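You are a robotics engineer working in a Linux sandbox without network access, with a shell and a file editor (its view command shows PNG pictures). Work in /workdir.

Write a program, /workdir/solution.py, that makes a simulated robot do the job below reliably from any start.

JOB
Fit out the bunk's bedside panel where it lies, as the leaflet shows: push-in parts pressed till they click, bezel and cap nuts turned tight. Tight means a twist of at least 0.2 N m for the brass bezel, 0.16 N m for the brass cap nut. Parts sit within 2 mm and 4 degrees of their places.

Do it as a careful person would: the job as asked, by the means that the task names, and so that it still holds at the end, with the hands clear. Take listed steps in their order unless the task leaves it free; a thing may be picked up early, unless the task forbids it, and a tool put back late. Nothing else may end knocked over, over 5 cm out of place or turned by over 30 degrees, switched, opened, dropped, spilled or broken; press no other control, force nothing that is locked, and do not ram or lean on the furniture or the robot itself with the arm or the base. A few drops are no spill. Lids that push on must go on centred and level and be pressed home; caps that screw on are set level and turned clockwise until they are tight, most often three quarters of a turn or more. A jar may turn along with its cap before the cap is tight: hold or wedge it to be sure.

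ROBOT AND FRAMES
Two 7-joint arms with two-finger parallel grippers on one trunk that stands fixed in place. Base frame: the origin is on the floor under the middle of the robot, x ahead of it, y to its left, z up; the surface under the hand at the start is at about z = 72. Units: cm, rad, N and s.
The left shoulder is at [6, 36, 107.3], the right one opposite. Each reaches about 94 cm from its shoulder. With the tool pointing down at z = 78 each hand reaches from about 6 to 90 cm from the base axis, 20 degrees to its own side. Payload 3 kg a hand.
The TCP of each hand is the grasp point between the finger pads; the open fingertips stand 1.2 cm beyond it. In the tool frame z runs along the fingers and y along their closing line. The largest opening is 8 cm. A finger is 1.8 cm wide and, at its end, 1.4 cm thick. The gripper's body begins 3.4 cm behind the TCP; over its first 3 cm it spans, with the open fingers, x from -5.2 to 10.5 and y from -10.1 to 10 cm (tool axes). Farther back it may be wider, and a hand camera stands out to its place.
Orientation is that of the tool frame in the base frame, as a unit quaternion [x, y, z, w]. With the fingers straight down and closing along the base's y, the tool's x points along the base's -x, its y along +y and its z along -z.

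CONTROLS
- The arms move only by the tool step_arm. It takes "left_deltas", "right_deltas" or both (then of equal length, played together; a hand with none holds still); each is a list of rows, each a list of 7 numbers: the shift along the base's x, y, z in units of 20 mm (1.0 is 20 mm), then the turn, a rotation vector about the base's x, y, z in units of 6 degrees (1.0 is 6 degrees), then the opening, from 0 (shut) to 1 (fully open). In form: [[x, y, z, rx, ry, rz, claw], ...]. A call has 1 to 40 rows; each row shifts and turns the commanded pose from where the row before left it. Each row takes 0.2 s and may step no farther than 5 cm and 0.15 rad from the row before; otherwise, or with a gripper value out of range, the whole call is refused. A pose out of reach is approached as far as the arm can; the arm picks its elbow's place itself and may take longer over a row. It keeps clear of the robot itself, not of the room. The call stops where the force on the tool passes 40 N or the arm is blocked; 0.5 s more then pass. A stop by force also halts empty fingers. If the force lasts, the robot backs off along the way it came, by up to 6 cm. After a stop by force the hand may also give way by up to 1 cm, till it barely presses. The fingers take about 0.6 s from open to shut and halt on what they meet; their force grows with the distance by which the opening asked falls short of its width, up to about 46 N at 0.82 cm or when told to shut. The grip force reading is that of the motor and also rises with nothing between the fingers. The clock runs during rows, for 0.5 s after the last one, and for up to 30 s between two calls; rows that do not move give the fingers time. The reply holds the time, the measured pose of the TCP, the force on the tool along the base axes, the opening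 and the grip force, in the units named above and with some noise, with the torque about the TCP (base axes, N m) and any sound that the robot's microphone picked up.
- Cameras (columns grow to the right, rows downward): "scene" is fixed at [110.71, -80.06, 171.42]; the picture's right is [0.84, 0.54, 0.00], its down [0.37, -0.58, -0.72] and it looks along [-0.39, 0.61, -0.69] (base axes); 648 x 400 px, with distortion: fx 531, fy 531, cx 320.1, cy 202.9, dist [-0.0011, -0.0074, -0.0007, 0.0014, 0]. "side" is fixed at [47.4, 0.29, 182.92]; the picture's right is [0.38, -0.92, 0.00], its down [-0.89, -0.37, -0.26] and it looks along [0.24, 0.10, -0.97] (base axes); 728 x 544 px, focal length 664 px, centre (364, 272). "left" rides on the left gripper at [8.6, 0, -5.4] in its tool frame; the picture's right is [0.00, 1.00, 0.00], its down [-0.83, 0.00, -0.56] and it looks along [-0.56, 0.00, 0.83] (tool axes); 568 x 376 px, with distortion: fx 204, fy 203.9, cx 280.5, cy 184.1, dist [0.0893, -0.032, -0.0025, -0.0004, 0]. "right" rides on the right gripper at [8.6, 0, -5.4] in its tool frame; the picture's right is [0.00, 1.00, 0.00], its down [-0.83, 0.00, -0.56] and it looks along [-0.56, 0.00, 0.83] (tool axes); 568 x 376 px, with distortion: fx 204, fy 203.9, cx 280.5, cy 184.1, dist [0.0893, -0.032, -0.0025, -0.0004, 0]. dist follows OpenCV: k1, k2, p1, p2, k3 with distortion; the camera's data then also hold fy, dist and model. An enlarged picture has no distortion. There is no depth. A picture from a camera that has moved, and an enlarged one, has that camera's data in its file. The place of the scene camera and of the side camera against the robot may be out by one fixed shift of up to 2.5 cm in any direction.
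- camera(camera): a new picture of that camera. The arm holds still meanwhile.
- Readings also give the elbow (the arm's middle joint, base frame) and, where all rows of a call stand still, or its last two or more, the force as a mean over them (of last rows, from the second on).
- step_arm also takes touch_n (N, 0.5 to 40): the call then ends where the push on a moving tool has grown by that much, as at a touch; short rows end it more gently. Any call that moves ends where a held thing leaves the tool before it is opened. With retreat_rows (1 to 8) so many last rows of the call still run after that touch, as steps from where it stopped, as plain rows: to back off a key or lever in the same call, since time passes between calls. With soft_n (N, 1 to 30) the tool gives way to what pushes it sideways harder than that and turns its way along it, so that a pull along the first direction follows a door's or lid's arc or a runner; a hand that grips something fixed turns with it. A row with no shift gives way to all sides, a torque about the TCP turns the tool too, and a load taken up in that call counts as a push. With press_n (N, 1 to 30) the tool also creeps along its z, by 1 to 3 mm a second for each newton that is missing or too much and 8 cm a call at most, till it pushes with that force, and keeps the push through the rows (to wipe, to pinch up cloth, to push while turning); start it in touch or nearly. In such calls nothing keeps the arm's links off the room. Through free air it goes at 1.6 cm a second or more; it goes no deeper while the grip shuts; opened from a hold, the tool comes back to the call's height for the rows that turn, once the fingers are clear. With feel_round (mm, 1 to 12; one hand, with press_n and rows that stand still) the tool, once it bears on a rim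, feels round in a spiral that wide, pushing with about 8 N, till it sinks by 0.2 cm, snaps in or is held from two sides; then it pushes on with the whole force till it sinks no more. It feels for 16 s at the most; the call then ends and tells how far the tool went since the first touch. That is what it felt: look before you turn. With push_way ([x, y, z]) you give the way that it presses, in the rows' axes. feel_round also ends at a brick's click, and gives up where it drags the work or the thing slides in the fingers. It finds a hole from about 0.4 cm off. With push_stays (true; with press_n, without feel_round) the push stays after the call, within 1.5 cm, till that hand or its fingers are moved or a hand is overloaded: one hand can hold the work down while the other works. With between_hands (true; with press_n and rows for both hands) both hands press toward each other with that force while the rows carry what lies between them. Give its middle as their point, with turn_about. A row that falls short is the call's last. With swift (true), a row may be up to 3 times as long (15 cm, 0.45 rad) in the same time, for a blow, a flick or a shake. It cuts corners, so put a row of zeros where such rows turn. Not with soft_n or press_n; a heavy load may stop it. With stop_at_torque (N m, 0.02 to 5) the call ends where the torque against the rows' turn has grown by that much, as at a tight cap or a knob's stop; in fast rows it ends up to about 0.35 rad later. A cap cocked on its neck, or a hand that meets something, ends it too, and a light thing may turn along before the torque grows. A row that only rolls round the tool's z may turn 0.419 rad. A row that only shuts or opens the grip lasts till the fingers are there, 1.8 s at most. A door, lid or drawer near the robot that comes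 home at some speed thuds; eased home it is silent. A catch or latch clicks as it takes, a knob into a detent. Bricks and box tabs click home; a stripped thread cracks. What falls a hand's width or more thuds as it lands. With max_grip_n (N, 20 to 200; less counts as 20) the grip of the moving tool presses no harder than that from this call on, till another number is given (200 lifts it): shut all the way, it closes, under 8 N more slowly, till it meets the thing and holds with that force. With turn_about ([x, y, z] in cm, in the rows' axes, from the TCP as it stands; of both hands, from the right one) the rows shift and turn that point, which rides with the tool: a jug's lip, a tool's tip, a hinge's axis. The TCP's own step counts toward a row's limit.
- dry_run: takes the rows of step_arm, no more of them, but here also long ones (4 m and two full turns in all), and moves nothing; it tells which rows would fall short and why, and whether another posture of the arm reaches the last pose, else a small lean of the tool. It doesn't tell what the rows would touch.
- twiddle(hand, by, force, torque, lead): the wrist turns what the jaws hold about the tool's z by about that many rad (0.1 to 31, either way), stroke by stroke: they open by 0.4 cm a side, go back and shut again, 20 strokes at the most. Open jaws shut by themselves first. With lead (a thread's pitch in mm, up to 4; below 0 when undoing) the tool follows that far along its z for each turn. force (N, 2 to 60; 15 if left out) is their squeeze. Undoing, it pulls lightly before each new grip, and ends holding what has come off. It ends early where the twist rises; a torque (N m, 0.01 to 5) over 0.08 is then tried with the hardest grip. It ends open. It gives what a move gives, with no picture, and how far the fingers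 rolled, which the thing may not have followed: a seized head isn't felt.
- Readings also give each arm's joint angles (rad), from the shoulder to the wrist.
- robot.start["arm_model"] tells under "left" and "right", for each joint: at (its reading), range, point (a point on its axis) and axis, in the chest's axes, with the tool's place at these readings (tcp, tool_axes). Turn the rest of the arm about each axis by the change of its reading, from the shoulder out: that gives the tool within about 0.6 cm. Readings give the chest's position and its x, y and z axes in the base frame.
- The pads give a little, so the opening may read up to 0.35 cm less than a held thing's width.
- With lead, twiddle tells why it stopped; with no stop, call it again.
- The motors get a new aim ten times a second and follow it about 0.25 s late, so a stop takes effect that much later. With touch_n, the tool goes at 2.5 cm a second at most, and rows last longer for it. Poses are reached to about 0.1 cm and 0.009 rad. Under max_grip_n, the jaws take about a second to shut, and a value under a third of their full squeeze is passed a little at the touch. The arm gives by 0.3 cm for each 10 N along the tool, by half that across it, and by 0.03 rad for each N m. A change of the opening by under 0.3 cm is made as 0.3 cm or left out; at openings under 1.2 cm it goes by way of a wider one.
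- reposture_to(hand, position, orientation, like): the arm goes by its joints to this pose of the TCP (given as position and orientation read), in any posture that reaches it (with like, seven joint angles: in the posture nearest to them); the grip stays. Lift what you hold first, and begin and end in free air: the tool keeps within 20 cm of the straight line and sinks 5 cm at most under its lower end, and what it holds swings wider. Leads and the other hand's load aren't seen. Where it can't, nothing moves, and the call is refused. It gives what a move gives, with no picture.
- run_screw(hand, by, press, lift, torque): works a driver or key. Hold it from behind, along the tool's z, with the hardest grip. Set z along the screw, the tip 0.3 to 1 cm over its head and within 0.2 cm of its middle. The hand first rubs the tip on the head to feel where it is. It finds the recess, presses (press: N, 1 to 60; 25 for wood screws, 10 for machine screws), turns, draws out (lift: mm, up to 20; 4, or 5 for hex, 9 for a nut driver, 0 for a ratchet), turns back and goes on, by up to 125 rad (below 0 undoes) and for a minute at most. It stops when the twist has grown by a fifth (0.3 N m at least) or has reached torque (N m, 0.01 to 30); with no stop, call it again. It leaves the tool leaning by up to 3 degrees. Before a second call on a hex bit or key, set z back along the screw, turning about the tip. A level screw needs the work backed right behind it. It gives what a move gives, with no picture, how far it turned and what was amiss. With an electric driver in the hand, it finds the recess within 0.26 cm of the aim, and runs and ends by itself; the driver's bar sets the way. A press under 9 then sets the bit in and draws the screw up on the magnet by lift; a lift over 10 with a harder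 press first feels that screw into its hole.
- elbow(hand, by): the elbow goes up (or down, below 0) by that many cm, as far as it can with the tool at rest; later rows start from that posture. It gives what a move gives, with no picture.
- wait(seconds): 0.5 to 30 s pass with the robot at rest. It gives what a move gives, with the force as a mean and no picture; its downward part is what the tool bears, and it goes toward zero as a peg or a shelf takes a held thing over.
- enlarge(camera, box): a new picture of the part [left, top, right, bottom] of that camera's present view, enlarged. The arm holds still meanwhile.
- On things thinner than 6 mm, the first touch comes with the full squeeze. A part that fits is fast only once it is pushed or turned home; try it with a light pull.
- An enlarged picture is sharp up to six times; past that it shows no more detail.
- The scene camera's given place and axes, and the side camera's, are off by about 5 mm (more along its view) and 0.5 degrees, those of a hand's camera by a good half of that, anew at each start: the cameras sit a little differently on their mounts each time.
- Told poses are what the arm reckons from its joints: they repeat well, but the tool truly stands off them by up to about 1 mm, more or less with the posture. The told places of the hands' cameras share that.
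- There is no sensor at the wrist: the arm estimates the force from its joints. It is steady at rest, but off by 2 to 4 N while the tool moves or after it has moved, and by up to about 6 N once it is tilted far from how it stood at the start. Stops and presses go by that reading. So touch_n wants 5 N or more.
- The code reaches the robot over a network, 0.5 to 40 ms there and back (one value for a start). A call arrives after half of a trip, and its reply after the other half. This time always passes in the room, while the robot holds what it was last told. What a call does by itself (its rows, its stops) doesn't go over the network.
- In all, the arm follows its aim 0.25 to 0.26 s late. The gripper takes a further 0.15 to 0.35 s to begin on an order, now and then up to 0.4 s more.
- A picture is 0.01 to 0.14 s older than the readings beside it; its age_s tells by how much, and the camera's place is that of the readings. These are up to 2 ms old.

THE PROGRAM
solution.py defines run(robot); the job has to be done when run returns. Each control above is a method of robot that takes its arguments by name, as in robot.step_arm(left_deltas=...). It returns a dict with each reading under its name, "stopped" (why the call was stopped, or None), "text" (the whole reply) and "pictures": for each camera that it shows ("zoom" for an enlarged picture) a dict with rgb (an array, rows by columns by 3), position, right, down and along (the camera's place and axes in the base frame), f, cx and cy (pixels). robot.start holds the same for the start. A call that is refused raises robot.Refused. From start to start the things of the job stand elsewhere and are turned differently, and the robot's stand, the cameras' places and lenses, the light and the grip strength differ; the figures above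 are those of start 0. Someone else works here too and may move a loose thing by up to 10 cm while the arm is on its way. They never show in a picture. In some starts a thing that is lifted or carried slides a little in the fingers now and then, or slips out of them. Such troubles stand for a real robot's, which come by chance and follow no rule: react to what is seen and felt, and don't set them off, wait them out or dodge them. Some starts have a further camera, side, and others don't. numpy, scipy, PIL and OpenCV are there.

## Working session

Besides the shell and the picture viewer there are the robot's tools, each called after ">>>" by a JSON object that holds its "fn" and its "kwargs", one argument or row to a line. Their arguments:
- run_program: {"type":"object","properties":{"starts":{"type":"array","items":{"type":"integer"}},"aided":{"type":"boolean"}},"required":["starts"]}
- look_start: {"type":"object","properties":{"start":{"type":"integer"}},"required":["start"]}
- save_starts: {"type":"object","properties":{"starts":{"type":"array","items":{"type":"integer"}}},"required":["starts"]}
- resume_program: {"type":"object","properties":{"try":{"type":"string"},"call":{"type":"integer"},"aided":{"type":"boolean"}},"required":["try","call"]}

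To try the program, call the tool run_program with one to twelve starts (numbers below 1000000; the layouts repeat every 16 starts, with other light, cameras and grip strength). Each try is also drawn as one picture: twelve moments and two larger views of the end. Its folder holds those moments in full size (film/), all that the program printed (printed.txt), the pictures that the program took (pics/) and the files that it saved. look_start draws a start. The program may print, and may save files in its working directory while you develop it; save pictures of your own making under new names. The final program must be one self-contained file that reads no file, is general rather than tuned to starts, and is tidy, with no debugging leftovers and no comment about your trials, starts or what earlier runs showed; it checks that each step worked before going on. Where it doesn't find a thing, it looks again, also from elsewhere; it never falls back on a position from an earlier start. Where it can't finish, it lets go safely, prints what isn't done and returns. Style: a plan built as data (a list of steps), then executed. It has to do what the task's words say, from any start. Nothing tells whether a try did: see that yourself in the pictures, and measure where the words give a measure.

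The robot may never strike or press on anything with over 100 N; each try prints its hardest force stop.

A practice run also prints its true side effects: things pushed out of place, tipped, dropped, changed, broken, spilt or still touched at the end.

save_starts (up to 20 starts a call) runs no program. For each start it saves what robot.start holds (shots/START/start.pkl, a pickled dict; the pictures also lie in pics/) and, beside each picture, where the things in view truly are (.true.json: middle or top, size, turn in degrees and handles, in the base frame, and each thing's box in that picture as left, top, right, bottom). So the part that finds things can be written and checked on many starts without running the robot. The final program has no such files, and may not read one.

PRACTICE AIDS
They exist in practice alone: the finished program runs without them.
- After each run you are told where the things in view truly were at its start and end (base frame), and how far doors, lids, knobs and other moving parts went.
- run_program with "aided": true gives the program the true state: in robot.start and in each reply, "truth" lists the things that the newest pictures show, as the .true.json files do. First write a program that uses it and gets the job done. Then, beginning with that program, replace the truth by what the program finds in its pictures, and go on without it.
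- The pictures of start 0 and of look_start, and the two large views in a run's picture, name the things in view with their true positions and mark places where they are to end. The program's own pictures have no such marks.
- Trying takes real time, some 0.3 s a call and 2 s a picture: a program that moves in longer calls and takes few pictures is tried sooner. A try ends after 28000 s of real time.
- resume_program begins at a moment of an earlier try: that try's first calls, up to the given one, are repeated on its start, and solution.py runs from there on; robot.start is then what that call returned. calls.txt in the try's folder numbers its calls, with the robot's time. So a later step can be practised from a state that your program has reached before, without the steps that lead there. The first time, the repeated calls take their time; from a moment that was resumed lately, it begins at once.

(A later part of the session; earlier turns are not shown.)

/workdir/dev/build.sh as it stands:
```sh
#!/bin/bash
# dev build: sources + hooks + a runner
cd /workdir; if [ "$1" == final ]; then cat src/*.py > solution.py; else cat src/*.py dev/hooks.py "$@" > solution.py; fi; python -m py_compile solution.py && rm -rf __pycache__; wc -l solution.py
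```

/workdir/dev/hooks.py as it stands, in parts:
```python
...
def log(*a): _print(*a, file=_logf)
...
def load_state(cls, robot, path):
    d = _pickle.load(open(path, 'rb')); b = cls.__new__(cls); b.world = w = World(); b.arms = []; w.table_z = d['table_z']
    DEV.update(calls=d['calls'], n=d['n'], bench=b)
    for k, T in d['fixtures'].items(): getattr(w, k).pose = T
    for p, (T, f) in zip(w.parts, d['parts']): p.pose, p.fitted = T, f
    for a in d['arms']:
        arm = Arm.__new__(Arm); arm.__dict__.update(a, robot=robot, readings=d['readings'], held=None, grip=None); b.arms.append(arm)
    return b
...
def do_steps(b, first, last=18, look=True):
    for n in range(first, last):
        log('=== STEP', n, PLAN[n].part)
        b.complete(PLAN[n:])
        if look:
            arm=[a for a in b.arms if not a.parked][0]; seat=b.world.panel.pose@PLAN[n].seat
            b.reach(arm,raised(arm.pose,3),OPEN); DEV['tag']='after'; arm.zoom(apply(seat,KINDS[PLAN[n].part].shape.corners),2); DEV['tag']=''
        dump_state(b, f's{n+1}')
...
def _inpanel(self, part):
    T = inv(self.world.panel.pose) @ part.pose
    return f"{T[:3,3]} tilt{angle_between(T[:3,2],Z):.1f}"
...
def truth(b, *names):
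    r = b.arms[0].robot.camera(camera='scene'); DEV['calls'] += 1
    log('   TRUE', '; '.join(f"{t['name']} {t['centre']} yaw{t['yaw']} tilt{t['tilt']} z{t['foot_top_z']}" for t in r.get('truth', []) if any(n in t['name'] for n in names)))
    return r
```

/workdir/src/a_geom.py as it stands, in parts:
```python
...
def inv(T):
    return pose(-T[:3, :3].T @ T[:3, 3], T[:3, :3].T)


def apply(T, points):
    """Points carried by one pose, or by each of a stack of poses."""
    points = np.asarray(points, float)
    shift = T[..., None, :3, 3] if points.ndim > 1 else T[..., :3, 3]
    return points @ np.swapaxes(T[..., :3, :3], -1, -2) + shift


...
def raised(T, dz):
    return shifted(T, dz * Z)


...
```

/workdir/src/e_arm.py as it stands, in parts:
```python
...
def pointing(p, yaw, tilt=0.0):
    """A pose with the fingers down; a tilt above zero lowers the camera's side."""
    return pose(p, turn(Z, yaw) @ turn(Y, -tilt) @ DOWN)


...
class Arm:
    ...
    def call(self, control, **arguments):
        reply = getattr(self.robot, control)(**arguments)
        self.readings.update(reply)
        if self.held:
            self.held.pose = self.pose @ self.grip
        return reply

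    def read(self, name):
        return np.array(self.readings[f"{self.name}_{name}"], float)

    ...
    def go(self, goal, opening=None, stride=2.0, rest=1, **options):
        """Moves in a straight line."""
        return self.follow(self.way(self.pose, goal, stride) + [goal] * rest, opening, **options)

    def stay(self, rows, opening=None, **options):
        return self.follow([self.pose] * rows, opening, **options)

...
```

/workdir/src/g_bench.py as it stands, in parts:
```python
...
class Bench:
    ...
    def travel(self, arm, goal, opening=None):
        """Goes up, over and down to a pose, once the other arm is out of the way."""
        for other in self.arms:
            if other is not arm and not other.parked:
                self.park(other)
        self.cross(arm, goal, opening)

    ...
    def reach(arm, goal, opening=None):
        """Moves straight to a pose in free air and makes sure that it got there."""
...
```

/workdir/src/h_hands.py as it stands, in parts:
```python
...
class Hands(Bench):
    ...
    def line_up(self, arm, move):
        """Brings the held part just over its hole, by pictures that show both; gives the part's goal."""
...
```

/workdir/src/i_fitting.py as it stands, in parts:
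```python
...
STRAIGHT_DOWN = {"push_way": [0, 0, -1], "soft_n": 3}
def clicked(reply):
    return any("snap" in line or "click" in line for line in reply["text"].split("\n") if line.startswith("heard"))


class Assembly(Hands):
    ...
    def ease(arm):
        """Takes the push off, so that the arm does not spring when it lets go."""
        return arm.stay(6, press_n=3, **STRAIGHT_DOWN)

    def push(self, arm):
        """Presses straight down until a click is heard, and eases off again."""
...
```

```bash
cd /workdir; sed -n 155,168p runs/011_start0/log.txt | sed "s/'push_way': \[0, 0, -1\]//; s/  */ /g; s/'hand': '[a-z]*', //" | cut -c1-300; grep -c pop runs/0*/log.txt
cat > dev/r_x2.py <<'E'
def run(robot):
    b = load_state(Assembly, robot, '/workdir/runs/013_start0/s9.state')
    def fit(arm, move):
        tool = b.line_up(arm, move) @ inv(arm.grip)
        arm.go(raised(tool,1.3),stride=0.3)
        for h in np.arange(1.15,0.1,-0.1):
            r=arm.go(raised(tool,h),rest=3); log('   h',round(h,2), _inpanel(b,arm.held))
            if 'pop' in r['text']: break
        truth(b,'can','lamp','lens','bezel')
        arm.stay(4); 
        arm.go(raised(arm.pose,0.5),stride=0.1)
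        truth(b,'can','lamp','lens','bezel')
    b.fit=fit
    do_steps(b,9,10,look=False)
E
dev/build.sh dev/r_x2.py
```

```text
 fit ['brass bezel'] views[114] shift[0.02 0.03 0.03] turn[-0.08 0.39 -0. ] q0.77 len1904 
 fit ['panel', 'mounting frame'] views[114] shift[-0.1 -0.12 -0. ] turn[0. 0. 0.2] q0.61 len1760 
 #457 673s l step2 -> [76.9 16.94 80.17] y-45.2 t0.3 r0.1 w5.60 F[-1.8 0. 0. ] M[ 0.06 -0.13 -0.15] stops so far: 2, the hardest at 40 N
 #458 v115 l zoom1.9 
 fit ['brass bezel'] views[115] shift[ 0. -0.01 -0.01] turn[0.02 0.05 0. ] q0.76 len2067 
 fit ['panel', 'mounting frame'] views[115] shift[ 0.01 -0. -0. ] turn[0. 0. 0.08] q0.63 len1492 
 #459 674s l step2 -> [76.92 16.87 79.9 ] y-44.7 t0.2 r0.1 w5.60 F[-1.6 0.9 -0.9] M[-0.16 -0.17 -0.04] stops so far: 2, the hardest at 40 N
 #460 676s l step4 {'touch_n': 8} -> [77.02 16.89 78.64] y-44.7 t0.6 r0.0 w5.60 F[-2.6 1.4 2.2] M[-0.14 -0.36 -0.06] stops so far: 2, the hardest at 40 N
entered, left 1.3150857942290486 room 0.5303584935954092
 #461 677s l step4 {'press_n': 5, , 'soft_n': 3} -> [77.01 16.9 78.36] y-44.7 t0.6 r0.0 w5.60 F[-2.4 2.4 0.5] M[-0.35 -0.22 -0.08] stops so far: 2, the hardest at 40 N
 #462 719s l twid0 {'by': 12, 'force': 20, 'torque': 0.26, 'lead': 2.0} -> [76.94 16.89 78.11] y167.4 t-0.2 r0.1 w7.10 F[-0.7 -1.2 1.3] M[0.16 0.06 0.04] stops so far: 2, the hardest at 40 N|fingers rolled: 12.008|strokes: 5
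['stops so far: 2, the hardest at 40 N', 'fingers rolled: 12.008', 'strokes: 5']
 #463 777s l twid0 {'by': 12, 'force': 20, 'torque': 0.26, 'lead': 2.0} -> [76.95 16.88 77.99] y-11.3 t0.9 r-0.3 w7.10 F[-1.2 1. -0.2] M[-0.2 -0.14 -0.13] stops so far: 2, the hardest at 40 N|fingers rolled: 9.32|strokes: 6|stopped: the twist at the wrist rose to the torque asked for
['fingers rolled: 9.32', 'strokes: 6', 'stopped: the twist at the wrist rose to the torque asked for']
runs/008_start0/log.txt:0
runs/008_start1/log.txt:0
runs/009_start0/log.txt:0
runs/010_start0/log.txt:0
runs/011_start0/log.txt:0
runs/012_start0/log.txt:0
runs/013_start0/log.txt:1
runs/014_start0/log.txt:1
1941 solution.py
```

>>> {"fn": "resume_program", "kwargs": {
  "try": "013_start0",
  "call": 384,
  "aided": true
}}

```text
start 0: the program ran to its end; ended at 642 s after 30 calls; force stops 0; side effects: bed light bezel is still touched; picture: runs/015_start0/film.png
truly, at the start (base frame, cm): opal lens middle [58.6, 42.6, 72.6], turned -104.0 degrees; ledge board middle [83.4, 38.5, 74.9], turned -90.0 degrees; book bar middle [56.7, 7.1, 72.5], turned 81.0 degrees; light can middle [67.7, 53.1, 73.9], turned -85.0 degrees; lamp module middle [90.2, 36.6, 73.4], turned 118.0 degrees; brass bezel middle [58.5, 33.9, 73.5], turned -46.0 degrees; mounting frame middle [63.4, -19.8, 73.7], turned 95.0 degrees; rocker insert middle [88.7, -9.1, 72.8], turned 8.0 degrees; charging insert middle [56.7, -28.8, 73.0], turned 135.0 degrees; dimmer insert middle [87.4, -22.7, 73.2], turned 33.0 degrees; switch cover middle [65.4, -34.6, 72.6], turned -88.0 degrees; dimmer knob middle [56.8, -36.3, 72.8], turned 116.0 degrees; left ledge bracket middle [75.9, 43.5, 76.7], turned -90.0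 degrees; brass cap nut middle [85.6, -29.9, 72.9], turned 103.0 degrees; right ledge bracket middle [75.9, 33.5, 76.7], turned -90.0 degrees; brass cap nut middle [55.3, -9.9, 72.9], turned 173.0 degrees
truly, at the end (base frame, cm): opal lens middle [76.8, 17.1, 77.5], turned 136.0 degrees; ledge board middle [83.4, 38.5, 74.9], turned -90.0 degrees; book bar middle [56.7, 7.1, 72.5], turned 81.0 degrees; light can middle [76.9, 17.1, 74.6], turned -177.0 degrees; brass bezel middle [76.9, 17.1, 77.4], turned -150.0 degrees; rocker insert middle [77.4, 0.6, 75.4], turned -90.0 degrees; charging insert middle [77.4, -2.2, 75.4], turned -90.0 degrees; dimmer insert middle [77.4, -5.3, 75.9], turned -90.0 degrees; switch cover middle [77.4, -2.4, 75.7], turned -90.0 degrees; dimmer knob middle [77.4, -5.3, 77.6], turned 178.0 degrees; left ledge bracket middle [75.9, 43.5, 76.7], turned -90.0 degrees; brass cap nut middle [85.6, -29.9, 72.9], turned 103.0 degrees; right ledge bracket middle [75.9, 33.5, 76.7], turned -90.0 degrees; brass cap nut middle [55.3, -9.9, 72.9], turned 173.0 degrees; turned peg middle [76.7, -28.0, 73.0], turned 145.0 degrees; turned peg middle [75.6, -33.0, 73.0], turned -151.0 degrees
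```

```bash
cd /workdir; tail -n +26 runs/015_start0/log.txt | sed "s/'push_way': \[0, 0, -1\]//; s/  */ /g; s/'hand': '[a-z]*', //" | cut -c1-330
```

```text
 #400 626s l step6 -> [76.87 17.03 78.55] y-44.9 t0.2 r0.3 w5.62 F[-2.4 0.6 0.4] M[-0.01 -0.15 -0.05] 
 #401 627s l step4 -> [76.95 17.06 78.52] y-44.9 t-0.2 r0.2 w5.62 F[-2.2 0.6 1.2] M[-0.04 -0.18 -0.12] 
 h 1.15 [ 5. 10.5 1.51] tilt0.2
 #402 628s l step4 -> [76.91 17.06 78.32] y-44.9 t-0.2 r0.2 w5.62 F[-2.1 1.1 1.5] M[-0.06 -0.21 -0.12] 
 h 1.05 [ 4.96 10.5 1.31] tilt0.2
 #403 630s l step4 -> [76.9 17.07 78.29] y-44.9 t0.3 r-0.0 w5.62 F[-1.9 0.8 0.5] M[-0.01 -0.11 0.01] 
 h 0.95 [ 4.95 10.5 1.28] tilt0.3
 #404 631s l step4 -> [76.94 17.03 78.15] y-44.9 t-0.1 r0.1 w5.62 F[-2.1 1.1 1.2] M[-0.15 -0.25 -0.01] 
 h 0.85 [ 4.99 10.47 1.14] tilt0.2
 #405 632s l step4 -> [76.93 17.04 78.03] y-44.9 t-0.1 r0.1 w5.62 F[-2.6 2.1 0.9] M[-0.24 -0.22 -0.12] 
 h 0.75 [ 4.98 10.48 1.02] tilt0.2
 #406 634s l step4 -> [76.92 17.05 78. ] y-44.9 t0.4 r0.4 w5.62 F[-2.2 1.8 1.1] M[-0.1 -0.16 -0.05] 
 h 0.65 [ 4.99 10.48 0.99] tilt0.5
 #407 635s l step4 -> [76.93 17.01 77.89] y-44.9 t-0.1 r0.1 w5.62 F[-1.9 0.8 -0.2] M[-0.03 -0.23 0. ] 
 h 0.55 [ 4.98 10.45 0.88] tilt0.2
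 #408 636s l step4 -> [76.93 17.05 77.78] y-44.9 t-0.0 r0.1 w5.60 F[ 0. -1.1 0.5] M[-0.03 -0.11 0.06] 
 h 0.45 [ 4.98 10.49 0.77] tilt0.1
 #409 638s l step4 -> [76.93 17.05 77.78] y-44.9 t-0.1 r-0.0 w5.60 F[-0.4 -1.5 2.6] M[-0.04 -0.09 0.06] 
 h 0.35 [ 4.98 10.48 0.77] tilt0.2
 #410 639s l step4 -> [76.92 17.05 77.77] y-45.0 t-0.1 r0.2 w5.60 F[-4.3 1. 8.1] M[-0.16 0.08 0.04] heard: pop
 h 0.25 [ 4.97 10.49 0.76] tilt0.1
 TRUE opal lens [76.8, 17.1, 77.4] yaw135.0 tilt0 z[76.8, 78.1]; light can [76.9, 17.1, 74.6] yaw-177.0 tilt0 z[72.7, 76.5]; lamp module [76.9, 17.1, 76.1] yaw59.0 tilt0 z[74.7, 77.5]; brass bezel [76.9, 17.1, 77.4] yaw-150.0 tilt0 z[75.9, 78.8]
 #412 640s l step4 -> [76.92 17.05 77.77] y-45.0 t0.0 r0.3 w5.60 F[-4.2 0.9 8. ] M[-0.17 0.06 0.03] 
 #413 642s l step6 -> [76.89 17.06 77.79] y-45.0 t0.0 r0.5 w5.60 F[-1.8 0.1 -1.3] M[-0.04 -0.14 0.07] 
 TRUE opal lens [76.8, 17.1, 77.5] yaw136.0 tilt0 z[76.8, 78.1]; light can [76.9, 17.1, 74.6] yaw-177.0 tilt0 z[72.7, 76.6]; lamp module [76.9, 17.1, 76.1] yaw59.0 tilt0 z[74.7, 77.5]; brass bezel [76.9, 17.1, 77.4] yaw-150.0 tilt0 z[75.9, 78.9]
STATE s10 after call 414
```

```bash
cd /workdir; cat > dev/r_x2.py <<'E'
def run(robot):
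    b = load_state(Assembly, robot, '/workdir/runs/013_start0/s9.state')
    def fit(arm, move):
        tool = b.line_up(arm, move) @ inv(arm.grip)
        for v in 'ABCABCAB':
            log('VARIANT',v)
            arm.go(raised(tool,1.3),stride=0.3)
            if v=='A':
                arm.go(raised(tool,0.6),stride=0.2,rest=2); arm.stay(6,6.6)
            if v=='B':
                arm.go(raised(tool,0.6),stride=0.2,rest=2)
            if v=='C':
                arm.go(raised(tool,0.6),stride=0.2,rest=2); arm.stay(6,6.6); arm.go(raised(tool,0.45)); arm.stay(6,0); arm.stay(6,press_n=5,**STRAIGHT_DOWN)
            arm.call("twiddle", hand=arm.name, by=7, force=20, torque=0.3, lead=2)
            truth(b,'can','bezel')
            arm.stay(6,0); b.push(arm)
            r=arm.call("twiddle", hand=arm.name, by=-14, force=20, lead=-2)
            arm.stay(6,0)
            arm.go(raised(arm.pose,0.8),stride=0.2)
            truth(b,'can','bezel')
            arm.go(raised(tool,1.3),stride=0.3); arm.go(raised(tool,1.3),stride=0.3)
    b.fit=fit
    do_steps(b,9,10,look=False)
E
dev/build.sh dev/r_x2.py
```

```text
1950 solution.py
```

>>> {"fn": "resume_program", "kwargs": {
  "try": "013_start0",
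  "call": 384,
  "aided": true
}}

```text
start 0: the program ran to its end; ended at 1294 s after 146 calls; force stops 1, the hardest at 40 N; side effects: bed light bezel is still touched; picture: runs/016_start0/film.png
truly, at the start (base frame, cm): opal lens middle [58.6, 42.6, 72.6], turned -104.0 degrees; ledge board middle [83.4, 38.5, 74.9], turned -90.0 degrees; book bar middle [56.7, 7.1, 72.5], turned 81.0 degrees; light can middle [67.7, 53.1, 73.9], turned -85.0 degrees; lamp module middle [90.2, 36.6, 73.4], turned 118.0 degrees; brass bezel middle [58.5, 33.9, 73.5], turned -46.0 degrees; mounting frame middle [63.4, -19.8, 73.7], turned 95.0 degrees; rocker insert middle [88.7, -9.1, 72.8], turned 8.0 degrees; charging insert middle [56.7, -28.8, 73.0], turned 135.0 degrees; dimmer insert middle [87.4, -22.7, 73.2], turned 33.0 degrees; switch cover middle [65.4, -34.6, 72.6], turned -88.0 degrees; dimmer knob middle [56.8, -36.3, 72.8], turned 116.0 degrees; left ledge bracket middle [75.9, 43.5, 76.7], turned -90.0 degrees; brass cap nut middle [85.6, -29.9, 72.9], turned 103.0 degrees; right ledge bracket middle [75.9, 33.5, 76.7], turned -90.0 degrees; brass cap nut middle [55.3, -9.9, 72.9], turned 173.0 degrees
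truly, at the end (base frame, cm): opal lens middle [77.0, 16.9, 78.1], turned -64.0 degrees; ledge board middle [83.4, 38.5, 74.9], turned -90.0 degrees; book bar middle [56.7, 7.1, 72.5], turned 81.0 degrees; light can middle [77.0, 16.9, 75.3], turned -18.0 degrees; brass bezel middle [77.0, 16.9, 77.9], turned 0.0 degrees; rocker insert middle [77.4, 0.4, 75.4], turned -90.0 degrees; charging insert middle [77.4, -2.4, 75.4], turned -90.0 degrees; dimmer insert middle [77.4, -5.5, 75.9], turned -90.0 degrees; switch cover middle [77.4, -2.6, 75.7], turned -90.0 degrees; dimmer knob middle [77.4, -5.5, 77.6], turned 178.0 degrees; left ledge bracket middle [75.9, 43.5, 76.7], turned -90.0 degrees; brass cap nut middle [85.6, -29.9, 72.9], turned 103.0 degrees; right ledge bracket middle [75.9, 33.5, 76.7], turned -90.0 degrees; brass cap nut middle [55.3, -9.9, 72.9], turned 173.0 degrees; turned peg middle [76.7, -28.0, 73.0], turned 145.0 degrees; turned peg middle [75.6, -33.0, 73.0], turned -151.0 degrees
```

```bash
cd /workdir; tail -n +26 runs/016_start0/log.txt | grep "VARI\|twid\|heard\|TRUE\|stopped" | sed "s/ M\[[^]]*\]//; s/'push_way': \[0, 0, -1\]//; s/  */ /g; s/'hand': '[a-z]*', //; s/, 'force.*} -> / /; s/tilt0 //g" | cut -c1-230
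```

```text
VARIANT A
 #403 660s l twid0 {'by': 7 [76.92 17.04 77.88] y-85.9 t0.8 r-0.2 w7.10 F[-2.6 -1.1 -0.1] fingers rolled: 6.999|strokes: 4
 TRUE light can [76.9, 17.0, 74.6] yaw-178.0 z[72.7, 76.5]; brass bezel [76.9, 17.0, 77.2] yaw169.0 z[75.7, 78.7]
 #405 662s l step6 -> [76.93 17.02 77.85] y-85.9 t0.8 r-0.0 w5.60 F[-2.7 -0.7 -1. ] heard: pop
 #408 668s l step7 -> [76.98 17.06 77.94] y-85.9 t0.8 r-0.0 w5.60 F[-7.6 0.1 6.8] stopped in row 6 (left hand): the force on the tool passed its limit at 40 N (the readings are from after the stop); the commanded pose is now the m
 #410 692s l twid0 {'by': -14 [77.02 16.97 78.46] y104.2 t-0.7 r0.0 w5.60 F[-2.3 0.1 -1.1] fingers rolled: -6.458|strokes: 3|stopped: it has come off its thread and is still held
 TRUE light can [76.9, 17.0, 76.1] yaw-168.0 tilt1 z[74.2, 78.1]; brass bezel [77.0, 17.0, 78.7] yaw179.0 tilt1 z[77.2, 80.3]
VARIANT B
 #418 749s l twid0 {'by': 7 [76.86 16.95 78.05] y-77.4 t0.9 r0.4 w8.00 F[-0.5 0.4 2.2] fingers rolled: 6.999|strokes: 5
 TRUE light can [76.9, 17.0, 74.7] yaw-15.0 z[72.8, 76.6]; brass bezel [76.9, 17.0, 77.3] yaw-27.0 z[75.8, 78.8]
 #425 782s l twid0 {'by': -14 [76.91 16.85 78.53] y112.4 t-0.1 r0.5 w5.67 F[-0.7 0.6 -0.5] fingers rolled: -6.458|strokes: 3|stopped: it has come off its thread and is still held
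 TRUE light can [76.9, 16.9, 76.1] yaw-13.0 tilt1 z[74.2, 78.1]; brass bezel [76.9, 16.9, 78.7] yaw-19.0 tilt1 z[77.2, 80.2]
VARIANT C
 #437 830s l twid0 {'by': 7 [76.92 16.85 77.83] y-86.2 t0.7 r0.5 w7.15 F[-0.8 -0.3 2.2] fingers rolled: 6.999|strokes: 4
 TRUE light can [77.0, 16.9, 74.7] yaw151.0 z[72.8, 76.6]; brass bezel [77.0, 16.9, 77.3] yaw142.0 z[75.8, 78.8]
 #444 862s l twid0 {'by': -14 [76.9 16.91 77.91] y104.3 t-0.2 r0.1 w5.60 F[-3. 1. -1.6] fingers rolled: -6.458|strokes: 3|stopped: it has come off its thread and is still held
 TRUE light can [76.9, 16.9, 76.1] yaw149.0 tilt1 z[74.1, 78.0]; brass bezel [76.9, 17.0, 78.7] yaw149.0 tilt1 z[77.1, 80.2]
VARIANT A
 #453 906s l twid0 {'by': 7 [77.01 16.97 77.88] y-86.9 t-0.3 r0.8 w7.10 F[-2.4 1. 0.3] fingers rolled: 6.999|strokes: 4
 TRUE light can [77.0, 17.0, 74.7] yaw-39.0 z[72.8, 76.6]; brass bezel [77.0, 17.0, 77.3] yaw-42.0 z[75.8, 78.8]
 #460 938s l twid0 {'by': -14 [76.97 16.97 78.39] y103.4 t0.1 r0.6 w5.60 F[-1.4 2. -1.8] fingers rolled: -6.458|strokes: 3|stopped: it has come off its thread and is still held
 TRUE light can [77.0, 17.0, 76.0] yaw-39.0 tilt1 z[74.1, 78.0]; brass bezel [77.0, 17.0, 78.6] yaw-32.0 tilt1 z[77.1, 80.2]
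VARIANT B
 #468 979s l twid0 {'by': 7 [76.95 16.95 77.92] y-86.2 t0.1 r0.2 w7.10 F[-1.7 0.5 -0.9] fingers rolled: 6.999|strokes: 4
 TRUE light can [77.0, 16.9, 74.7] yaw132.0 z[72.8, 76.6]; brass bezel [77.0, 16.9, 77.3] yaw139.0 z[75.8, 78.8]
 #475 1027s l twid0 {'by': -14 [76.95 16.88 78.5 ] y104.2 t-0.1 r0.7 w5.60 F[-0.9 0.2 -2.2] fingers rolled: -9.599|strokes: 4|stopped: it has come off its thread and is still held
 TRUE light can [76.9, 17.0, 76.1] yaw-50.0 tilt1 z[74.1, 78.1]; brass bezel [77.0, 17.0, 78.7] yaw-31.0 tilt1 z[77.1, 80.2]
VARIANT C
 #487 1074s l twid0 {'by': 7 [77.03 16.87 77.78] y-86.5 t0.4 r0.1 w7.10 F[-3.5 2. 2.2] fingers rolled: 6.999|strokes: 4
 TRUE light can [77.0, 16.9, 74.7] yaw123.0 z[72.8, 76.6]; brass bezel [77.0, 16.9, 77.3] yaw138.0 z[75.9, 78.8]
 #494 1121s l twid0 {'by': -14 [76.85 17.02 78.34] y104.0 t0.3 r-0.2 w5.60 F[-2. 1.4 -0.6] fingers rolled: -9.599|strokes: 4|stopped: it has come off its thread and is still held
 TRUE light can [76.9, 16.9, 76.1] yaw-70.0 z[74.2, 78.0]; brass bezel [76.9, 16.9, 78.7] yaw-31.0 z[77.2, 80.2]
VARIANT A
 #503 1165s l twid0 {'by': 7 [76.93 16.94 77.93] y-86.4 t-0.4 r0.3 w7.10 F[-1.7 1.1 0.8] fingers rolled: 6.999|strokes: 4
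 TRUE light can [76.9, 17.1, 74.7] yaw104.0 z[72.8, 76.6]; brass bezel [76.9, 17.1, 77.3] yaw139.0 z[75.9, 78.8]
 #510 1212s l twid0 {'by': -14 [76.91 16.99 78.59] y103.6 t1.0 r0.6 w5.60 F[-2.8 1.1 -2.2] fingers rolled: -9.599|strokes: 4|stopped: it has come off its thread and is still held
 TRUE light can [76.9, 17.0, 76.0] yaw-85.0 tilt2 z[74.0, 78.0]; brass bezel [76.9, 17.0, 78.7] yaw-31.0 tilt2 z[77.1, 80.2]
VARIANT B
 #518 1253s l twid0 {'by': 7 [77.05 16.99 78.07] y-85.9 t0.6 r0.2 w7.10 F[-1.4 1.7 0.1] fingers rolled: 6.999|strokes: 4
 TRUE light can [77.1, 17.0, 74.7] yaw133.0 z[72.8, 76.6]; brass bezel [77.1, 17.0, 77.3] yaw140.0 z[75.8, 78.8]
 #525 1286s l twid0 {'by': -14 [76.99 16.98 78.64] y103.8 t-0.0 r1.0 w5.60 F[-1.5 0.2 -0.9] fingers rolled: -6.458|strokes: 3|stopped: it has come off its thread and is still held
 TRUE light can [76.9, 17.1, 76.1] yaw126.0 tilt1 z[74.2, 78.1]; brass bezel [77.0, 17.1, 78.7] yaw149.0 tilt1 z[77.2, 80.3]
```

```bash
cd /workdir; cat > dev/r_x2.py <<'E'
def run(robot):
    b = load_state(Assembly, robot, '/workdir/runs/009_start0/two.state'); w=b.world; arm=b.arms[0]
    tool=pointing(apply(w.parts[1].pose,(0,0,4.1)),-45)
    b.travel(arm,raised(tool,3),6); b.reach(arm,tool); arm.go(tool,rest=3)
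    def reseat():
        for f in (5,10,15,20,30):
            if clicked(arm.stay(6,press_n=f,**STRAIGHT_DOWN)): break
        b.ease(arm); arm.stay(4,6); arm.go(tool,rest=3); arm.go(tool,rest=3); truth(b,'can')
    def trial(name,row,n):
        log('VARIANT',name); arm.stay(6,0); k=0
        for k in range(1,n+1):
            r=arm.call('step_arm',left_deltas=[[*row,0]]+[[0]*7]*2)
            if 'pop' in r['text'] or r['stopped']: break
        arm.call('step_arm',left_deltas=[[*(-np.array(row)*k/2),0]]*2+[[0]*7]*2)
        reseat()
    trial('side x',[0.05,0,0,0,0,0],8)
    trial('side y',[0,0.04,0,0,0,0],6)
    trial('tilt',[0,0,0,0.12,-0.12,0],6)
    trial('twist',[0,0,0,0,0,-0.1],6)
    trial('pull',[0,0,0.05,0,0,0],14)
    trial('pull',[0,0,0.05,0,0,0],14)
E
dev/build.sh dev/r_x2.py
```

```text
1948 solution.py
```

>>> {"fn": "resume_program", "kwargs": {
  "try": "009_start0",
  "call": 123,
  "aided": true
}}

```text
start 0: the program ran to its end; ended at 330 s after 111 calls; force stops 0; side effects: none; picture: runs/017_start0/film.png
truly, at the start (base frame, cm): opal lens middle [58.6, 42.6, 72.6], turned -104.0 degrees; ledge board middle [83.4, 38.5, 74.9], turned -90.0 degrees; book bar middle [56.7, 7.1, 72.5], turned 81.0 degrees; light can middle [67.7, 53.1, 73.9], turned -85.0 degrees; lamp module middle [90.2, 36.6, 73.4], turned 118.0 degrees; brass bezel middle [58.5, 33.9, 73.5], turned -46.0 degrees; mounting frame middle [63.4, -19.8, 73.7], turned 95.0 degrees; rocker insert middle [88.7, -9.1, 72.8], turned 8.0 degrees; charging insert middle [56.7, -28.8, 73.0], turned 135.0 degrees; dimmer insert middle [87.4, -22.7, 73.2], turned 33.0 degrees; switch cover middle [65.4, -34.6, 72.6], turned -88.0 degrees; dimmer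 knob middle [56.8, -36.3, 72.8], turned 116.0 degrees; left ledge bracket middle [75.9, 43.5, 76.7], turned -90.0 degrees; brass cap nut middle [85.6, -29.9, 72.9], turned 103.0 degrees; right ledge bracket middle [75.9, 33.5, 76.7], turned -90.0 degrees; brass cap nut middle [55.3, -9.9, 72.9], turned 173.0 degrees
truly, at the end (base frame, cm): opal lens middle [58.6, 42.6, 72.6], turned -104.0 degrees; ledge board middle [83.4, 38.5, 74.9], turned -90.0 degrees; book bar middle [56.7, 7.1, 72.5], turned 81.0 degrees; light can middle [76.9, 17.1, 74.6], turned -178.0 degrees; lamp module middle [90.2, 36.6, 73.4], turned 118.0 degrees; brass bezel middle [58.5, 33.9, 73.5], turned -46.0 degrees; mounting frame middle [77.4, -2.4, 74.2], turned -90.0 degrees; rocker insert middle [88.7, -9.1, 72.8], turned 8.0 degrees; charging insert middle [56.7, -28.8, 73.0], turned 135.0 degrees; dimmer insert middle [87.4, -22.7, 73.2], turned 33.0 degrees; switch cover middle [65.4, -34.6, 72.6], turned -88.0 degrees; dimmer knob middle [56.8, -36.3, 72.8], turned 116.0 degrees; left ledge bracket middle [75.9, 43.5, 76.7], turned -90.0 degrees; brass cap nut middle [85.6, -29.9, 72.9], turned 103.0 degrees; right ledge bracket middle [75.9, 33.5, 76.7], turned -90.0 degrees; brass cap nut middle [55.3, -9.9, 72.9], turned 173.0 degrees
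```

```bash
cd /workdir; cat runs/017_start0/log.txt | sed "s/'push_way': \[0, 0, -1\]//; s/  */ /g; s/ #[0-9]* [0-9]*s l//; s/tilt0 //g; s/, , 'soft_n': 3//" | cut -c1-150
```

```text
 step16 -> [76.93 16.99 79.9 ] y-45.3 t-0.2 r-0.1 w5.97 F[-3.7 0.5 1.9] M[-0.1 -0.38 -0.03] 
 step2 -> [77.04 16.99 76.92] y-44.8 t0.2 r0.2 w5.97 F[-0.5 0.4 1.2] M[ 0.01 -0.16 0.06] 
 step4 -> [76.96 17.06 76.87] y-44.9 t0.1 r0.1 w5.97 F[-1.5 1.1 0.5] M[-0.1 -0.26 0.05] 
VARIANT side x
 step6 -> [76.93 17.03 76.87] y-45.3 t-0.0 r-0.3 w4.50 F[-1.3 1. 0.3] M[-0.11 -0.2 0.01] 
 step3 -> [76.94 17.03 76.87] y-45.3 t-0.0 r-0.3 w4.50 F[-3.8 0.8 0.9] M[-0.13 -0.2 0.04] 
 step3 -> [76.98 17.02 76.87] y-45.3 t-0.1 r-0.1 w4.50 F[-4.6 2.5 1.2] M[-0.11 -0.14 -0.02] 
 step3 -> [76.98 17.02 76.87] y-45.3 t-0.1 r-0.1 w4.50 F[-8.7 2.1 2.1] M[-0.1 -0.19 0.01] 
 step3 -> [76.99 17.02 76.87] y-45.2 t-0.2 r-0.2 w4.50 F[-9.8 1.6 2.2] M[-0.08 -0.06 -0.02] 
 step3 -> [77. 17.01 76.87] y-45.0 t-0.3 r-0.2 w4.47 F[-18.7 3.2 7. ] M[ 0.03 -0.22 -0.02] 
 step3 -> [77. 17.01 76.86] y-45.0 t-0.5 r-0.3 w4.47 F[-22.9 3.9 8.1] M[ 0.07 -0.17 0.05] 
 step3 -> [77. 17.01 76.86] y-44.9 t-0.5 r-0.3 w4.47 F[-22.3 3.7 7.2] M[ 0.11 -0.37 0.24] 
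 step3 -> [76.99 16.96 76.86] y-45.0 t-0.6 r-0.4 w4.47 F[-24. 3.1 6.7] M[ 0.11 -0.39 0.38] 
 step4 -> [76.97 16.97 76.86] y-44.9 t-0.1 r-0.4 w4.47 F[ 0.9 -0.6 0. ] M[-0.07 -0.08 0.22] 
 step6 {'press_n': 5} -> [76.97 16.97 76.86] y-44.8 t-0.0 r-0.5 w4.47 F[-1.8 0.2 5. ] M[-0.04 -0.12 0.01] 
 step6 {'press_n': 10} -> [76.97 16.97 76.86] y-44.7 t-0.1 r-0.4 w4.47 F[-2.4 1.5 9.9] M[-0.12 -0.12 -0.03] 
 step6 {'press_n': 15} -> [76.97 16.97 76.85] y-44.7 t-0.1 r-0.3 w4.47 F[-0.5 1.3 13.4] M[-0.11 -0.05 0.02] 
 step6 {'press_n': 20} -> [76.97 16.96 76.85] y-44.5 t0.1 r-0.2 w4.47 F[-4.2 2.3 19.1] M[-0.09 -0.11 0.08] 
 step6 {'press_n': 30} -> [76.97 16.96 76.82] y-44.3 t0.5 r0.1 w4.47 F[-3.2 2.2 28.8] M[-0.12 -0.19 0.15] 
 step6 {'press_n': 3} -> [76.83 17.03 76.84] y-44.2 t0.4 r0.2 w4.47 F[ 0.7 -0.4 3.9] M[-0.04 -0.43 -0.02] 
 step4 -> [76.68 17.08 76.63] y-44.2 t0.4 r0.2 w5.97 F[-1. 0.7 2.5] M[-0.06 -0.13 -0.02] 
 step4 -> [76.92 17. 76.94] y-44.9 t-0.2 r-0.2 w5.97 F[-0.7 1. 1.7] M[-0.06 -0.09 -0.14] 
 step4 -> [77.03 17.04 76.84] y-44.9 t-0.1 r0.3 w5.97 F[-1.8 0.8 2.5] M[-0.13 -0.35 -0.07] 
 TRUE light can [76.9, 17.0, 74.6] yaw-177.0 z[72.7, 76.5]
VARIANT side y
 step6 -> [77.02 17.01 76.84] y-44.8 t0.1 r0.1 w4.47 F[-1.3 1. 1.8] M[-0.11 -0.23 0.03] 
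 step3 -> [77.01 17.02 76.84] y-44.8 t0.1 r0.1 w4.47 F[ 0.4 -0.7 2. ] M[-0.1 -0.24 0.06] 
 step3 -> [77.01 17.02 76.84] y-44.7 t-0.0 r0.1 w4.47 F[-1.6 -1.8 2. ] M[-0.1 -0.23 0.07] 
 step3 -> [76.98 17.06 76.84] y-44.7 t-0.0 r0.1 w4.47 F[-0.7 -2.9 1.9] M[-0.13 -0.18 0.09] 
 step3 -> [76.98 17.07 76.84] y-44.7 t-0.0 r0.1 w4.47 F[-2.4 -4. 1.9] M[-0.12 -0.2 0.11] 
 step3 -> [76.98 17.07 76.84] y-44.7 t0.1 r0.0 w4.47 F[-0.1 -5.9 1.9] M[-0.12 -0.2 0.11] 
 step3 -> [76.98 17.07 76.84] y-44.7 t0.1 r0.0 w4.47 F[ 0. -5.8 1.8] M[-0.14 -0.19 0.13] 
 step4 -> [76.98 17.07 76.84] y-44.7 t-0.0 r0.1 w4.47 F[-1.9 0.2 2. ] M[-0.19 -0.22 0.04] 
 step6 {'press_n': 5} -> [76.98 17.07 76.84] y-44.7 t-0.0 r0.1 w4.47 F[-2.3 0.9 4.4] M[-0.17 -0.18 0.04] 
 step6 {'press_n': 10} -> [76.98 17.07 76.84] y-44.7 t-0.0 r0.1 w4.47 F[-2.5 2.3 9.1] M[-0.16 -0.1 0.04] 
 step6 {'press_n': 15} -> [76.98 17.07 76.84] y-44.6 t0.1 r0.0 w4.47 F[-4.2 1.8 15.9] M[-0.17 -0.01 0.07] 
 step6 {'press_n': 20} -> [76.98 17.07 76.83] y-44.6 t0.4 r0.0 w4.47 F[-3.9 1.9 19.6] M[-0.04 -0.17 -0.07] 
 step6 {'press_n': 30} -> [76.98 17.07 76.82] y-44.4 t0.8 r0.1 w4.47 F[-3.4 1.1 30. ] M[-0.11 -0.14 0.03] 
 step6 {'press_n': 3} -> [76.91 17.07 76.81] y-44.3 t0.4 r0.0 w4.47 F[1.7 0.3 3.6] M[-0.08 -0.4 0.1 ] 
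 step4 -> [76.76 17.11 76.7 ] y-44.2 t0.4 r0.0 w5.97 F[-1.4 1.6 0.5] M[-0.09 -0.16 0.03] 
 step4 -> [76.97 17.02 76.9 ] y-44.7 t-0.1 r0.2 w5.97 F[-2.8 1.4 0.7] M[-0.07 -0.25 -0.02] 
 step4 -> [76.98 17.02 76.91] y-45.3 t-0.2 r-0.3 w5.97 F[-2.3 1.6 0.9] M[-0.05 -0.24 -0.04] 
 TRUE light can [76.9, 17.1, 74.6] yaw-177.0 z[72.7, 76.5]
VARIANT tilt
 step6 -> [76.98 17.01 76.92] y-45.2 t-0.2 r-0.3 w4.50 F[-2.4 1.5 1. ] M[-0.06 -0.21 0.01] 
 step3 -> [76.96 17.01 76.92] y-45.0 t-0.1 r-0.1 w4.50 F[-0.8 1.6 1. ] M[-0.3 0.2 0.11] 
 step3 -> [76.96 17. 76.93] y-44.7 t-0.2 r0.5 w4.47 F[-3.4 -0.9 0.9] M[-0.44 0.3 0.23] 
 step3 -> [76.96 16.99 76.94] y-44.7 t-0.3 r1.4 w4.47 F[-4. -0.2 1.7] M[-0.55 0.27 0.37] 
 step3 -> [76.93 17. 76.97] y-44.6 t-0.4 r2.9 w4.47 F[-2.8 -1.1 0.6] M[-0.39 0.04 0.28] 
 step3 -> [77. 16.97 76.99] y-44.6 t-0.3 r3.8 w4.47 F[-4.7 -0.8 3.9] M[-0.56 0.4 0.18] 
 step3 -> [76.98 16.97 77. ] y-44.6 t-0.2 r4.6 w4.47 F[-0.3 -1.8 3.5] M[-0.39 0.21 0.05] 
 step4 -> [77.02 17.04 77.09] y-44.7 t-0.0 r0.6 w4.45 F[-2.1 0.3 3. ] M[ 0.38 -0.74 0.08] 
 step6 {'press_n': 5} -> [77.02 17.04 77.09] y-44.7 t0.0 r0.5 w4.45 F[-3.3 1.5 5.4] M[ 0.33 -0.67 0.05] 
 step6 {'press_n': 10} -> [77.02 17.04 77.09] y-44.7 t0.1 r0.7 w4.45 F[-3.8 2.1 10.1] M[ 0.11 -0.26 -0.11] 
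 step6 {'press_n': 15} -> [77.02 17.04 77.09] y-44.7 t0.1 r0.7 w4.45 F[-4.8 1.5 14.9] M[ 0.1 -0.2 -0.09] 
 step6 {'press_n': 20} -> [77.02 17.04 77.09] y-44.6 t0.2 r0.4 w4.45 F[-4.8 1.6 20.8] M[ 0.13 -0.31 -0.08] 
 step6 {'press_n': 30} -> [77.02 17.04 77.08] y-44.6 t0.3 r0.6 w4.45 F[-6.1 2. 30.1] M[ 0.15 -0.22 -0.06] 
 step6 {'press_n': 3} -> [76.93 17.03 77.12] y-44.4 t0.1 r0.6 w4.45 F[ 2. -0.8 3. ] M[ 0.06 -0.53 -0.05] 
 step4 -> [76.93 17.03 77.12] y-44.4 t0.1 r0.6 w5.95 F[-1.2 0.6 1.3] M[-0.04 -0.28 -0.16] 
 step4 -> [76.88 17.07 76.73] y-45.3 t-0.2 r-0.2 w5.95 F[-1.8 1.3 0.7] M[-0.08 -0.25 0.02] 
 step4 -> [76.96 17. 76.92] y-44.8 t-0.1 r-0.1 w5.95 F[-2.4 1.3 -1.3] M[-0.04 -0.32 -0.04] 
 TRUE light can [76.9, 17.1, 74.6] yaw-178.0 z[72.7, 76.5]
VARIANT twist
 step6 -> [76.97 17.02 76.93] y-44.7 t0.0 r0.3 w4.47 F[-2.5 1.3 -1.5] M[-0.02 -0.26 0.02] 
 step3 -> [76.97 17.02 76.93] y-44.7 t0.0 r0.3 w4.47 F[-2. 0.8 -1.6] M[-0.02 -0.24 0.23] 
 step3 -> [76.98 17.02 76.93] y-44.8 t0.2 r0.2 w4.47 F[-0.8 -0.1 -1.6] M[-0.05 -0.25 0.83] 
 step3 -> [77. 17.01 76.93] y-45.0 t0.1 r0.1 w4.47 F[-2.6 0.3 -0.9] M[-0.05 -0.27 0.97] 
 step3 -> [76.99 17.01 76.93] y-45.2 t0.2 r0.2 w4.47 F[-2.3 0.6 -1.1] M[-0.06 -0.13 1.06] 
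 step3 -> [77. 17. 76.93] y-45.6 t0.2 r0.2 w4.50 F[-1.1 0. -1.5] M[ 0.02 -0.08 1.05] 
 step3 -> [77. 17. 76.93] y-46.2 t0.2 r0.1 w4.50 F[-0.9 0.1 -1.6] M[-0.03 -0.19 1.15] 
 step4 -> [77. 17. 76.93] y-45.0 t0.2 r0.1 w4.47 F[-2. 0.9 -0.3] M[-0.11 -0.24 -0.06] 
 step6 {'press_n': 5} -> [77. 17. 76.93] y-44.9 t0.4 r0.2 w4.47 F[-1.1 1. 5.2] M[-0.14 -0.16 0.04] 
 step6 {'press_n': 10} -> [77.01 17. 76.93] y-44.9 t0.4 r0.2 w4.47 F[-2.9 1.5 9. ] M[-0.13 -0.1 0.06] 
 step6 {'press_n': 15} -> [77.01 16.99 76.92] y-44.7 t0.5 r0.2 w4.47 F[-2.1 1.4 14.7] M[-0.14 -0.07 0.14] 
 step6 {'press_n': 20} -> [77.01 16.99 76.92] y-44.6 t0.7 r0.3 w4.47 F[-2.9 0.4 19.4] M[-0.13 -0.08 0.2 ] 
 step6 {'press_n': 30} -> [77.01 16.99 76.81] y-44.0 t0.6 r0.1 w4.47 F[-6.8 0.1 29.6] M[ 0.02 -0.18 0.31] 
 step6 {'press_n': 3} -> [76.98 17. 76.81] y-43.9 t0.5 r0.1 w4.47 F[-3.1 -0.4 4.2] M[ 0.05 -0.53 0.07] 
 step4 -> [76.98 17. 76.8 ] y-43.9 t0.5 r0.1 w5.97 F[-3.1 -0.7 -0.2] M[ 0.05 -0.28 0.05] 
 step4 -> [76.8 17.1 76.6] y-44.9 t-0.2 r-0.3 w5.97 F[-1.4 0.9 2. ] M[-0.1 -0.07 -0.04] 
 step4 -> [77.01 16.96 76.82] y-44.9 t-0.1 r0.2 w5.97 F[-2. 2.1 1.2] M[-0.23 -0.12 0.01] 
 TRUE light can [76.9, 17.1, 74.6] yaw-178.0 z[72.7, 76.5]
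VARIANT pull
 step6 -> [77.01 16.95 76.82] y-44.8 t-0.1 r0.2 w4.47 F[-2.1 2.1 1. ] M[-0.24 -0.13 0.05] 
 step3 -> [77. 16.96 76.82] y-44.8 t-0.1 r0.2 w4.47 F[-1.4 1.7 -1. ] M[-0.24 -0.15 0.08] 
 step3 -> [77. 16.95 76.87] y-44.8 t-0.1 r0.3 w4.47 F[-1.8 1.5 -3.2] M[-0.16 -0.14 0.11] 
 step3 -> [76.99 16.96 76.98] y-44.8 t-0.2 r0.4 w4.47 F[-3.2 1.2 -2.9] M[-0.03 -0.32 0.1 ] 
 step3 -> [76.99 16.96 77.03] y-44.7 t-0.2 r0.5 w4.47 F[-3.2 0.6 -5.7] M[ 0.02 -0.33 0.06] 
 step3 -> [77.01 16.95 77.22] y-44.7 t-0.1 r0.6 w4.47 F[-3.9 -0.1 -6. ] M[ 0.03 -0.46 0.14] 
 step3 -> [77. 16.95 77.24] y-44.7 t-0.0 r0.6 w4.47 F[-1.5 -1.8 -7. ] M[ 0.05 -0.45 0.21] 
 step3 -> [77. 16.97 77.7 ] y-44.9 t0.1 r0.1 w4.47 F[-0.5 0.4 1.2] M[-0.25 -0.22 -0.19] heard: pop
 step4 -> [77.03 17. 76.94] y-44.9 t0.0 r0.3 w4.47 F[-3.7 1.1 3.6] M[ 0.07 -0.32 0.01] 
 step6 {'press_n': 5} -> [77.03 16.98 76.94] y-44.9 t0.0 r0.3 w4.47 F[-3.8 1.1 4.8] M[ 0.07 -0.33 -0.01] 
 step6 {'press_n': 10} -> [77.06 16.98 76.93] y-44.9 t0.0 r0.3 w4.47 F[-6.1 1.9 10.4] M[-0.06 -0.37 0.08] 
 step6 {'press_n': 15} -> [77.05 16.97 76.92] y-44.9 t0.1 r0.3 w4.47 F[-5.7 1.8 14.7] M[-0.09 -0.35 0.06] 
 step6 {'press_n': 20} -> [77. 16.98 76.81] y-44.8 t0.2 r0.3 w4.47 F[-5.9 1.2 19.2] M[-0.02 -0.25 0.08] heard: snap
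 step6 {'press_n': 3} -> [77. 16.98 76.81] y-44.8 t0.1 r0.3 w4.47 F[-4.4 1.4 5.3] M[-0.02 -0.5 0.07] 
 step4 -> [76.96 17. 76.77] y-44.8 t0.1 r0.3 w5.97 F[-2.2 1.5 2.5] M[ 0.02 -0.12 -0.13] 
 step4 -> [76.97 17. 76.86] y-45.3 t-0.1 r-0.1 w5.97 F[-2.2 -0.7 0.9] M[-0.03 -0.25 -0.1 ] 
 step4 -> [76.96 17. 76.87] y-44.8 t-0.0 r-0.3 w5.97 F[-1.3 -0.1 0.8] M[ 0.02 -0.01 -0.07] 
 TRUE light can [76.9, 17.1, 74.6] yaw-178.0 z[72.7, 76.5]
VARIANT pull
 step6 -> [76.97 17.01 76.87] y-44.8 t-0.0 r-0.3 w4.47 F[-1.3 -0.2 0.6] M[ 0.02 -0.03 -0.03] 
 step3 -> [76.97 17.01 76.87] y-44.8 t-0.0 r-0.3 w4.47 F[-0.5 -0.7 -1.6] M[ 0.04 -0.05 -0.02] 
 step3 -> [76.97 17. 76.92] y-44.8 t-0.1 r-0.1 w4.47 F[-0.9 -0.6 -3.8] M[ 0.04 -0.03 0. ] 
 step3 -> [76.96 17. 77.04] y-44.8 t-0.0 r0.1 w4.47 F[ 0.8 -2. -4.1] M[ 0.05 -0.1 0.08] 
 step3 -> [76.98 16.99 77.07] y-44.7 t-0.3 r0.0 w4.47 F[ 0.1 -0.9 -7. ] M[ 0.06 -0.02 0.01] 
 step3 -> [76.97 17.05 77.56] y-44.8 t0.1 r-0.2 w4.47 F[-1.3 0.8 2.1] M[-0.22 -0.29 0.03] heard: pop
 step4 -> [76.98 17.04 77. ] y-44.8 t-0.0 r-0.3 w4.47 F[-3.1 1.9 2.8] M[-0.24 -0.21 0.01] 
 step6 {'press_n': 5} -> [76.99 17.04 77. ] y-44.8 t-0.0 r-0.3 w4.47 F[-3. 2. 5.6] M[-0.26 -0.18 -0.05] 
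 step6 {'press_n': 10} -> [77.03 16.99 76.99] y-44.8 t0.1 r-0.1 w4.47 F[-3.3 2.8 10.8] M[-0.23 -0.15 -0.06] 
 step6 {'press_n': 15} -> [77.01 16.98 76.96] y-44.8 t0.1 r-0.1 w4.47 F[-3.7 2.2 13.8] M[-0.23 -0.13 -0.05] 
 step6 {'press_n': 20} -> [76.99 17.01 76.86] y-44.8 t0.1 r-0.1 w4.47 F[-6.8 3.2 19.3] M[-0.12 -0.14 -0.01] heard: snap
 step6 {'press_n': 3} -> [76.97 17.01 76.87] y-44.7 t0.1 r-0.1 w4.47 F[-2.7 1.8 1.4] M[-0.17 -0.4 0.01] 
 step4 -> [76.96 17.01 76.85] y-44.7 t0.1 r-0.1 w5.97 F[-3.5 1. 1.2] M[ 0.08 -0.37 -0.11] 
 step4 -> [76.97 17. 76.85] y-45.3 t-0.4 r-0.0 w5.97 F[-4.1 0. 1.4] M[ 0.02 -0.41 0.03] 
 step4 -> [76.98 17.03 76.89] y-45.2 t0.1 r-0.1 w5.97 F[-4.2 -0.7 0.8] M[ 0.06 -0.39 -0.12] 
 TRUE light can [76.9, 17.1, 74.6] yaw-178.0 z[72.7, 76.5]
```

```bash
cd /workdir; cat > dev/r_x2.py <<'E'
def run(robot):
    b = load_state(Assembly, robot, '/workdir/runs/013_start0/s9.state')
    def fit(arm, move):
        tool = b.line_up(arm, move) @ inv(arm.grip)
        class Pop(Exception): pass
        def c(r):
            if 'pop' in r['text']: raise Pop
        try:
            arm.go(raised(tool,0.6),stride=0.3,rest=2); c(arm.stay(6,6.6)); c(arm.stay(6)); truth(b,'can','bezel')
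            arm.go(raised(tool,0.45),rest=2)
            c(arm.call("twiddle", hand=arm.name, by=3, force=8, torque=0.3, lead=2)); truth(b,'can','bezel')
            here=arm.pose
            log('VARIANT light grip + press')
            c(arm.stay(8,0,max_grip_n=20)); log('grip',arm.read('grasp_force'))
            for f in (5,10,20): c(arm.stay(6,press_n=f,**STRAIGHT_DOWN))
            c(b.ease(arm)); c(arm.stay(4,6.6)); arm.go(raised(here,-0.1),rest=2)
            log('VARIANT grip force')
            for f in (20,30,45,60):
                c(arm.call("twiddle", hand=arm.name, by=1.5, force=f, torque=0.3, lead=2))
            truth(b,'can','bezel')
            for f in (20,30,40,200):
                c(arm.stay(8,0,max_grip_n=f)); log('grip',arm.read('grasp_force')); c(arm.stay(8)); c(arm.stay(4,6.6))
        except Pop: log('POP')
        truth(b,'can','bezel')
    b.fit=fit
    do_steps(b,9,10,look=False)
E
dev/build.sh dev/r_x2.py
```

```text
1953 solution.py
```

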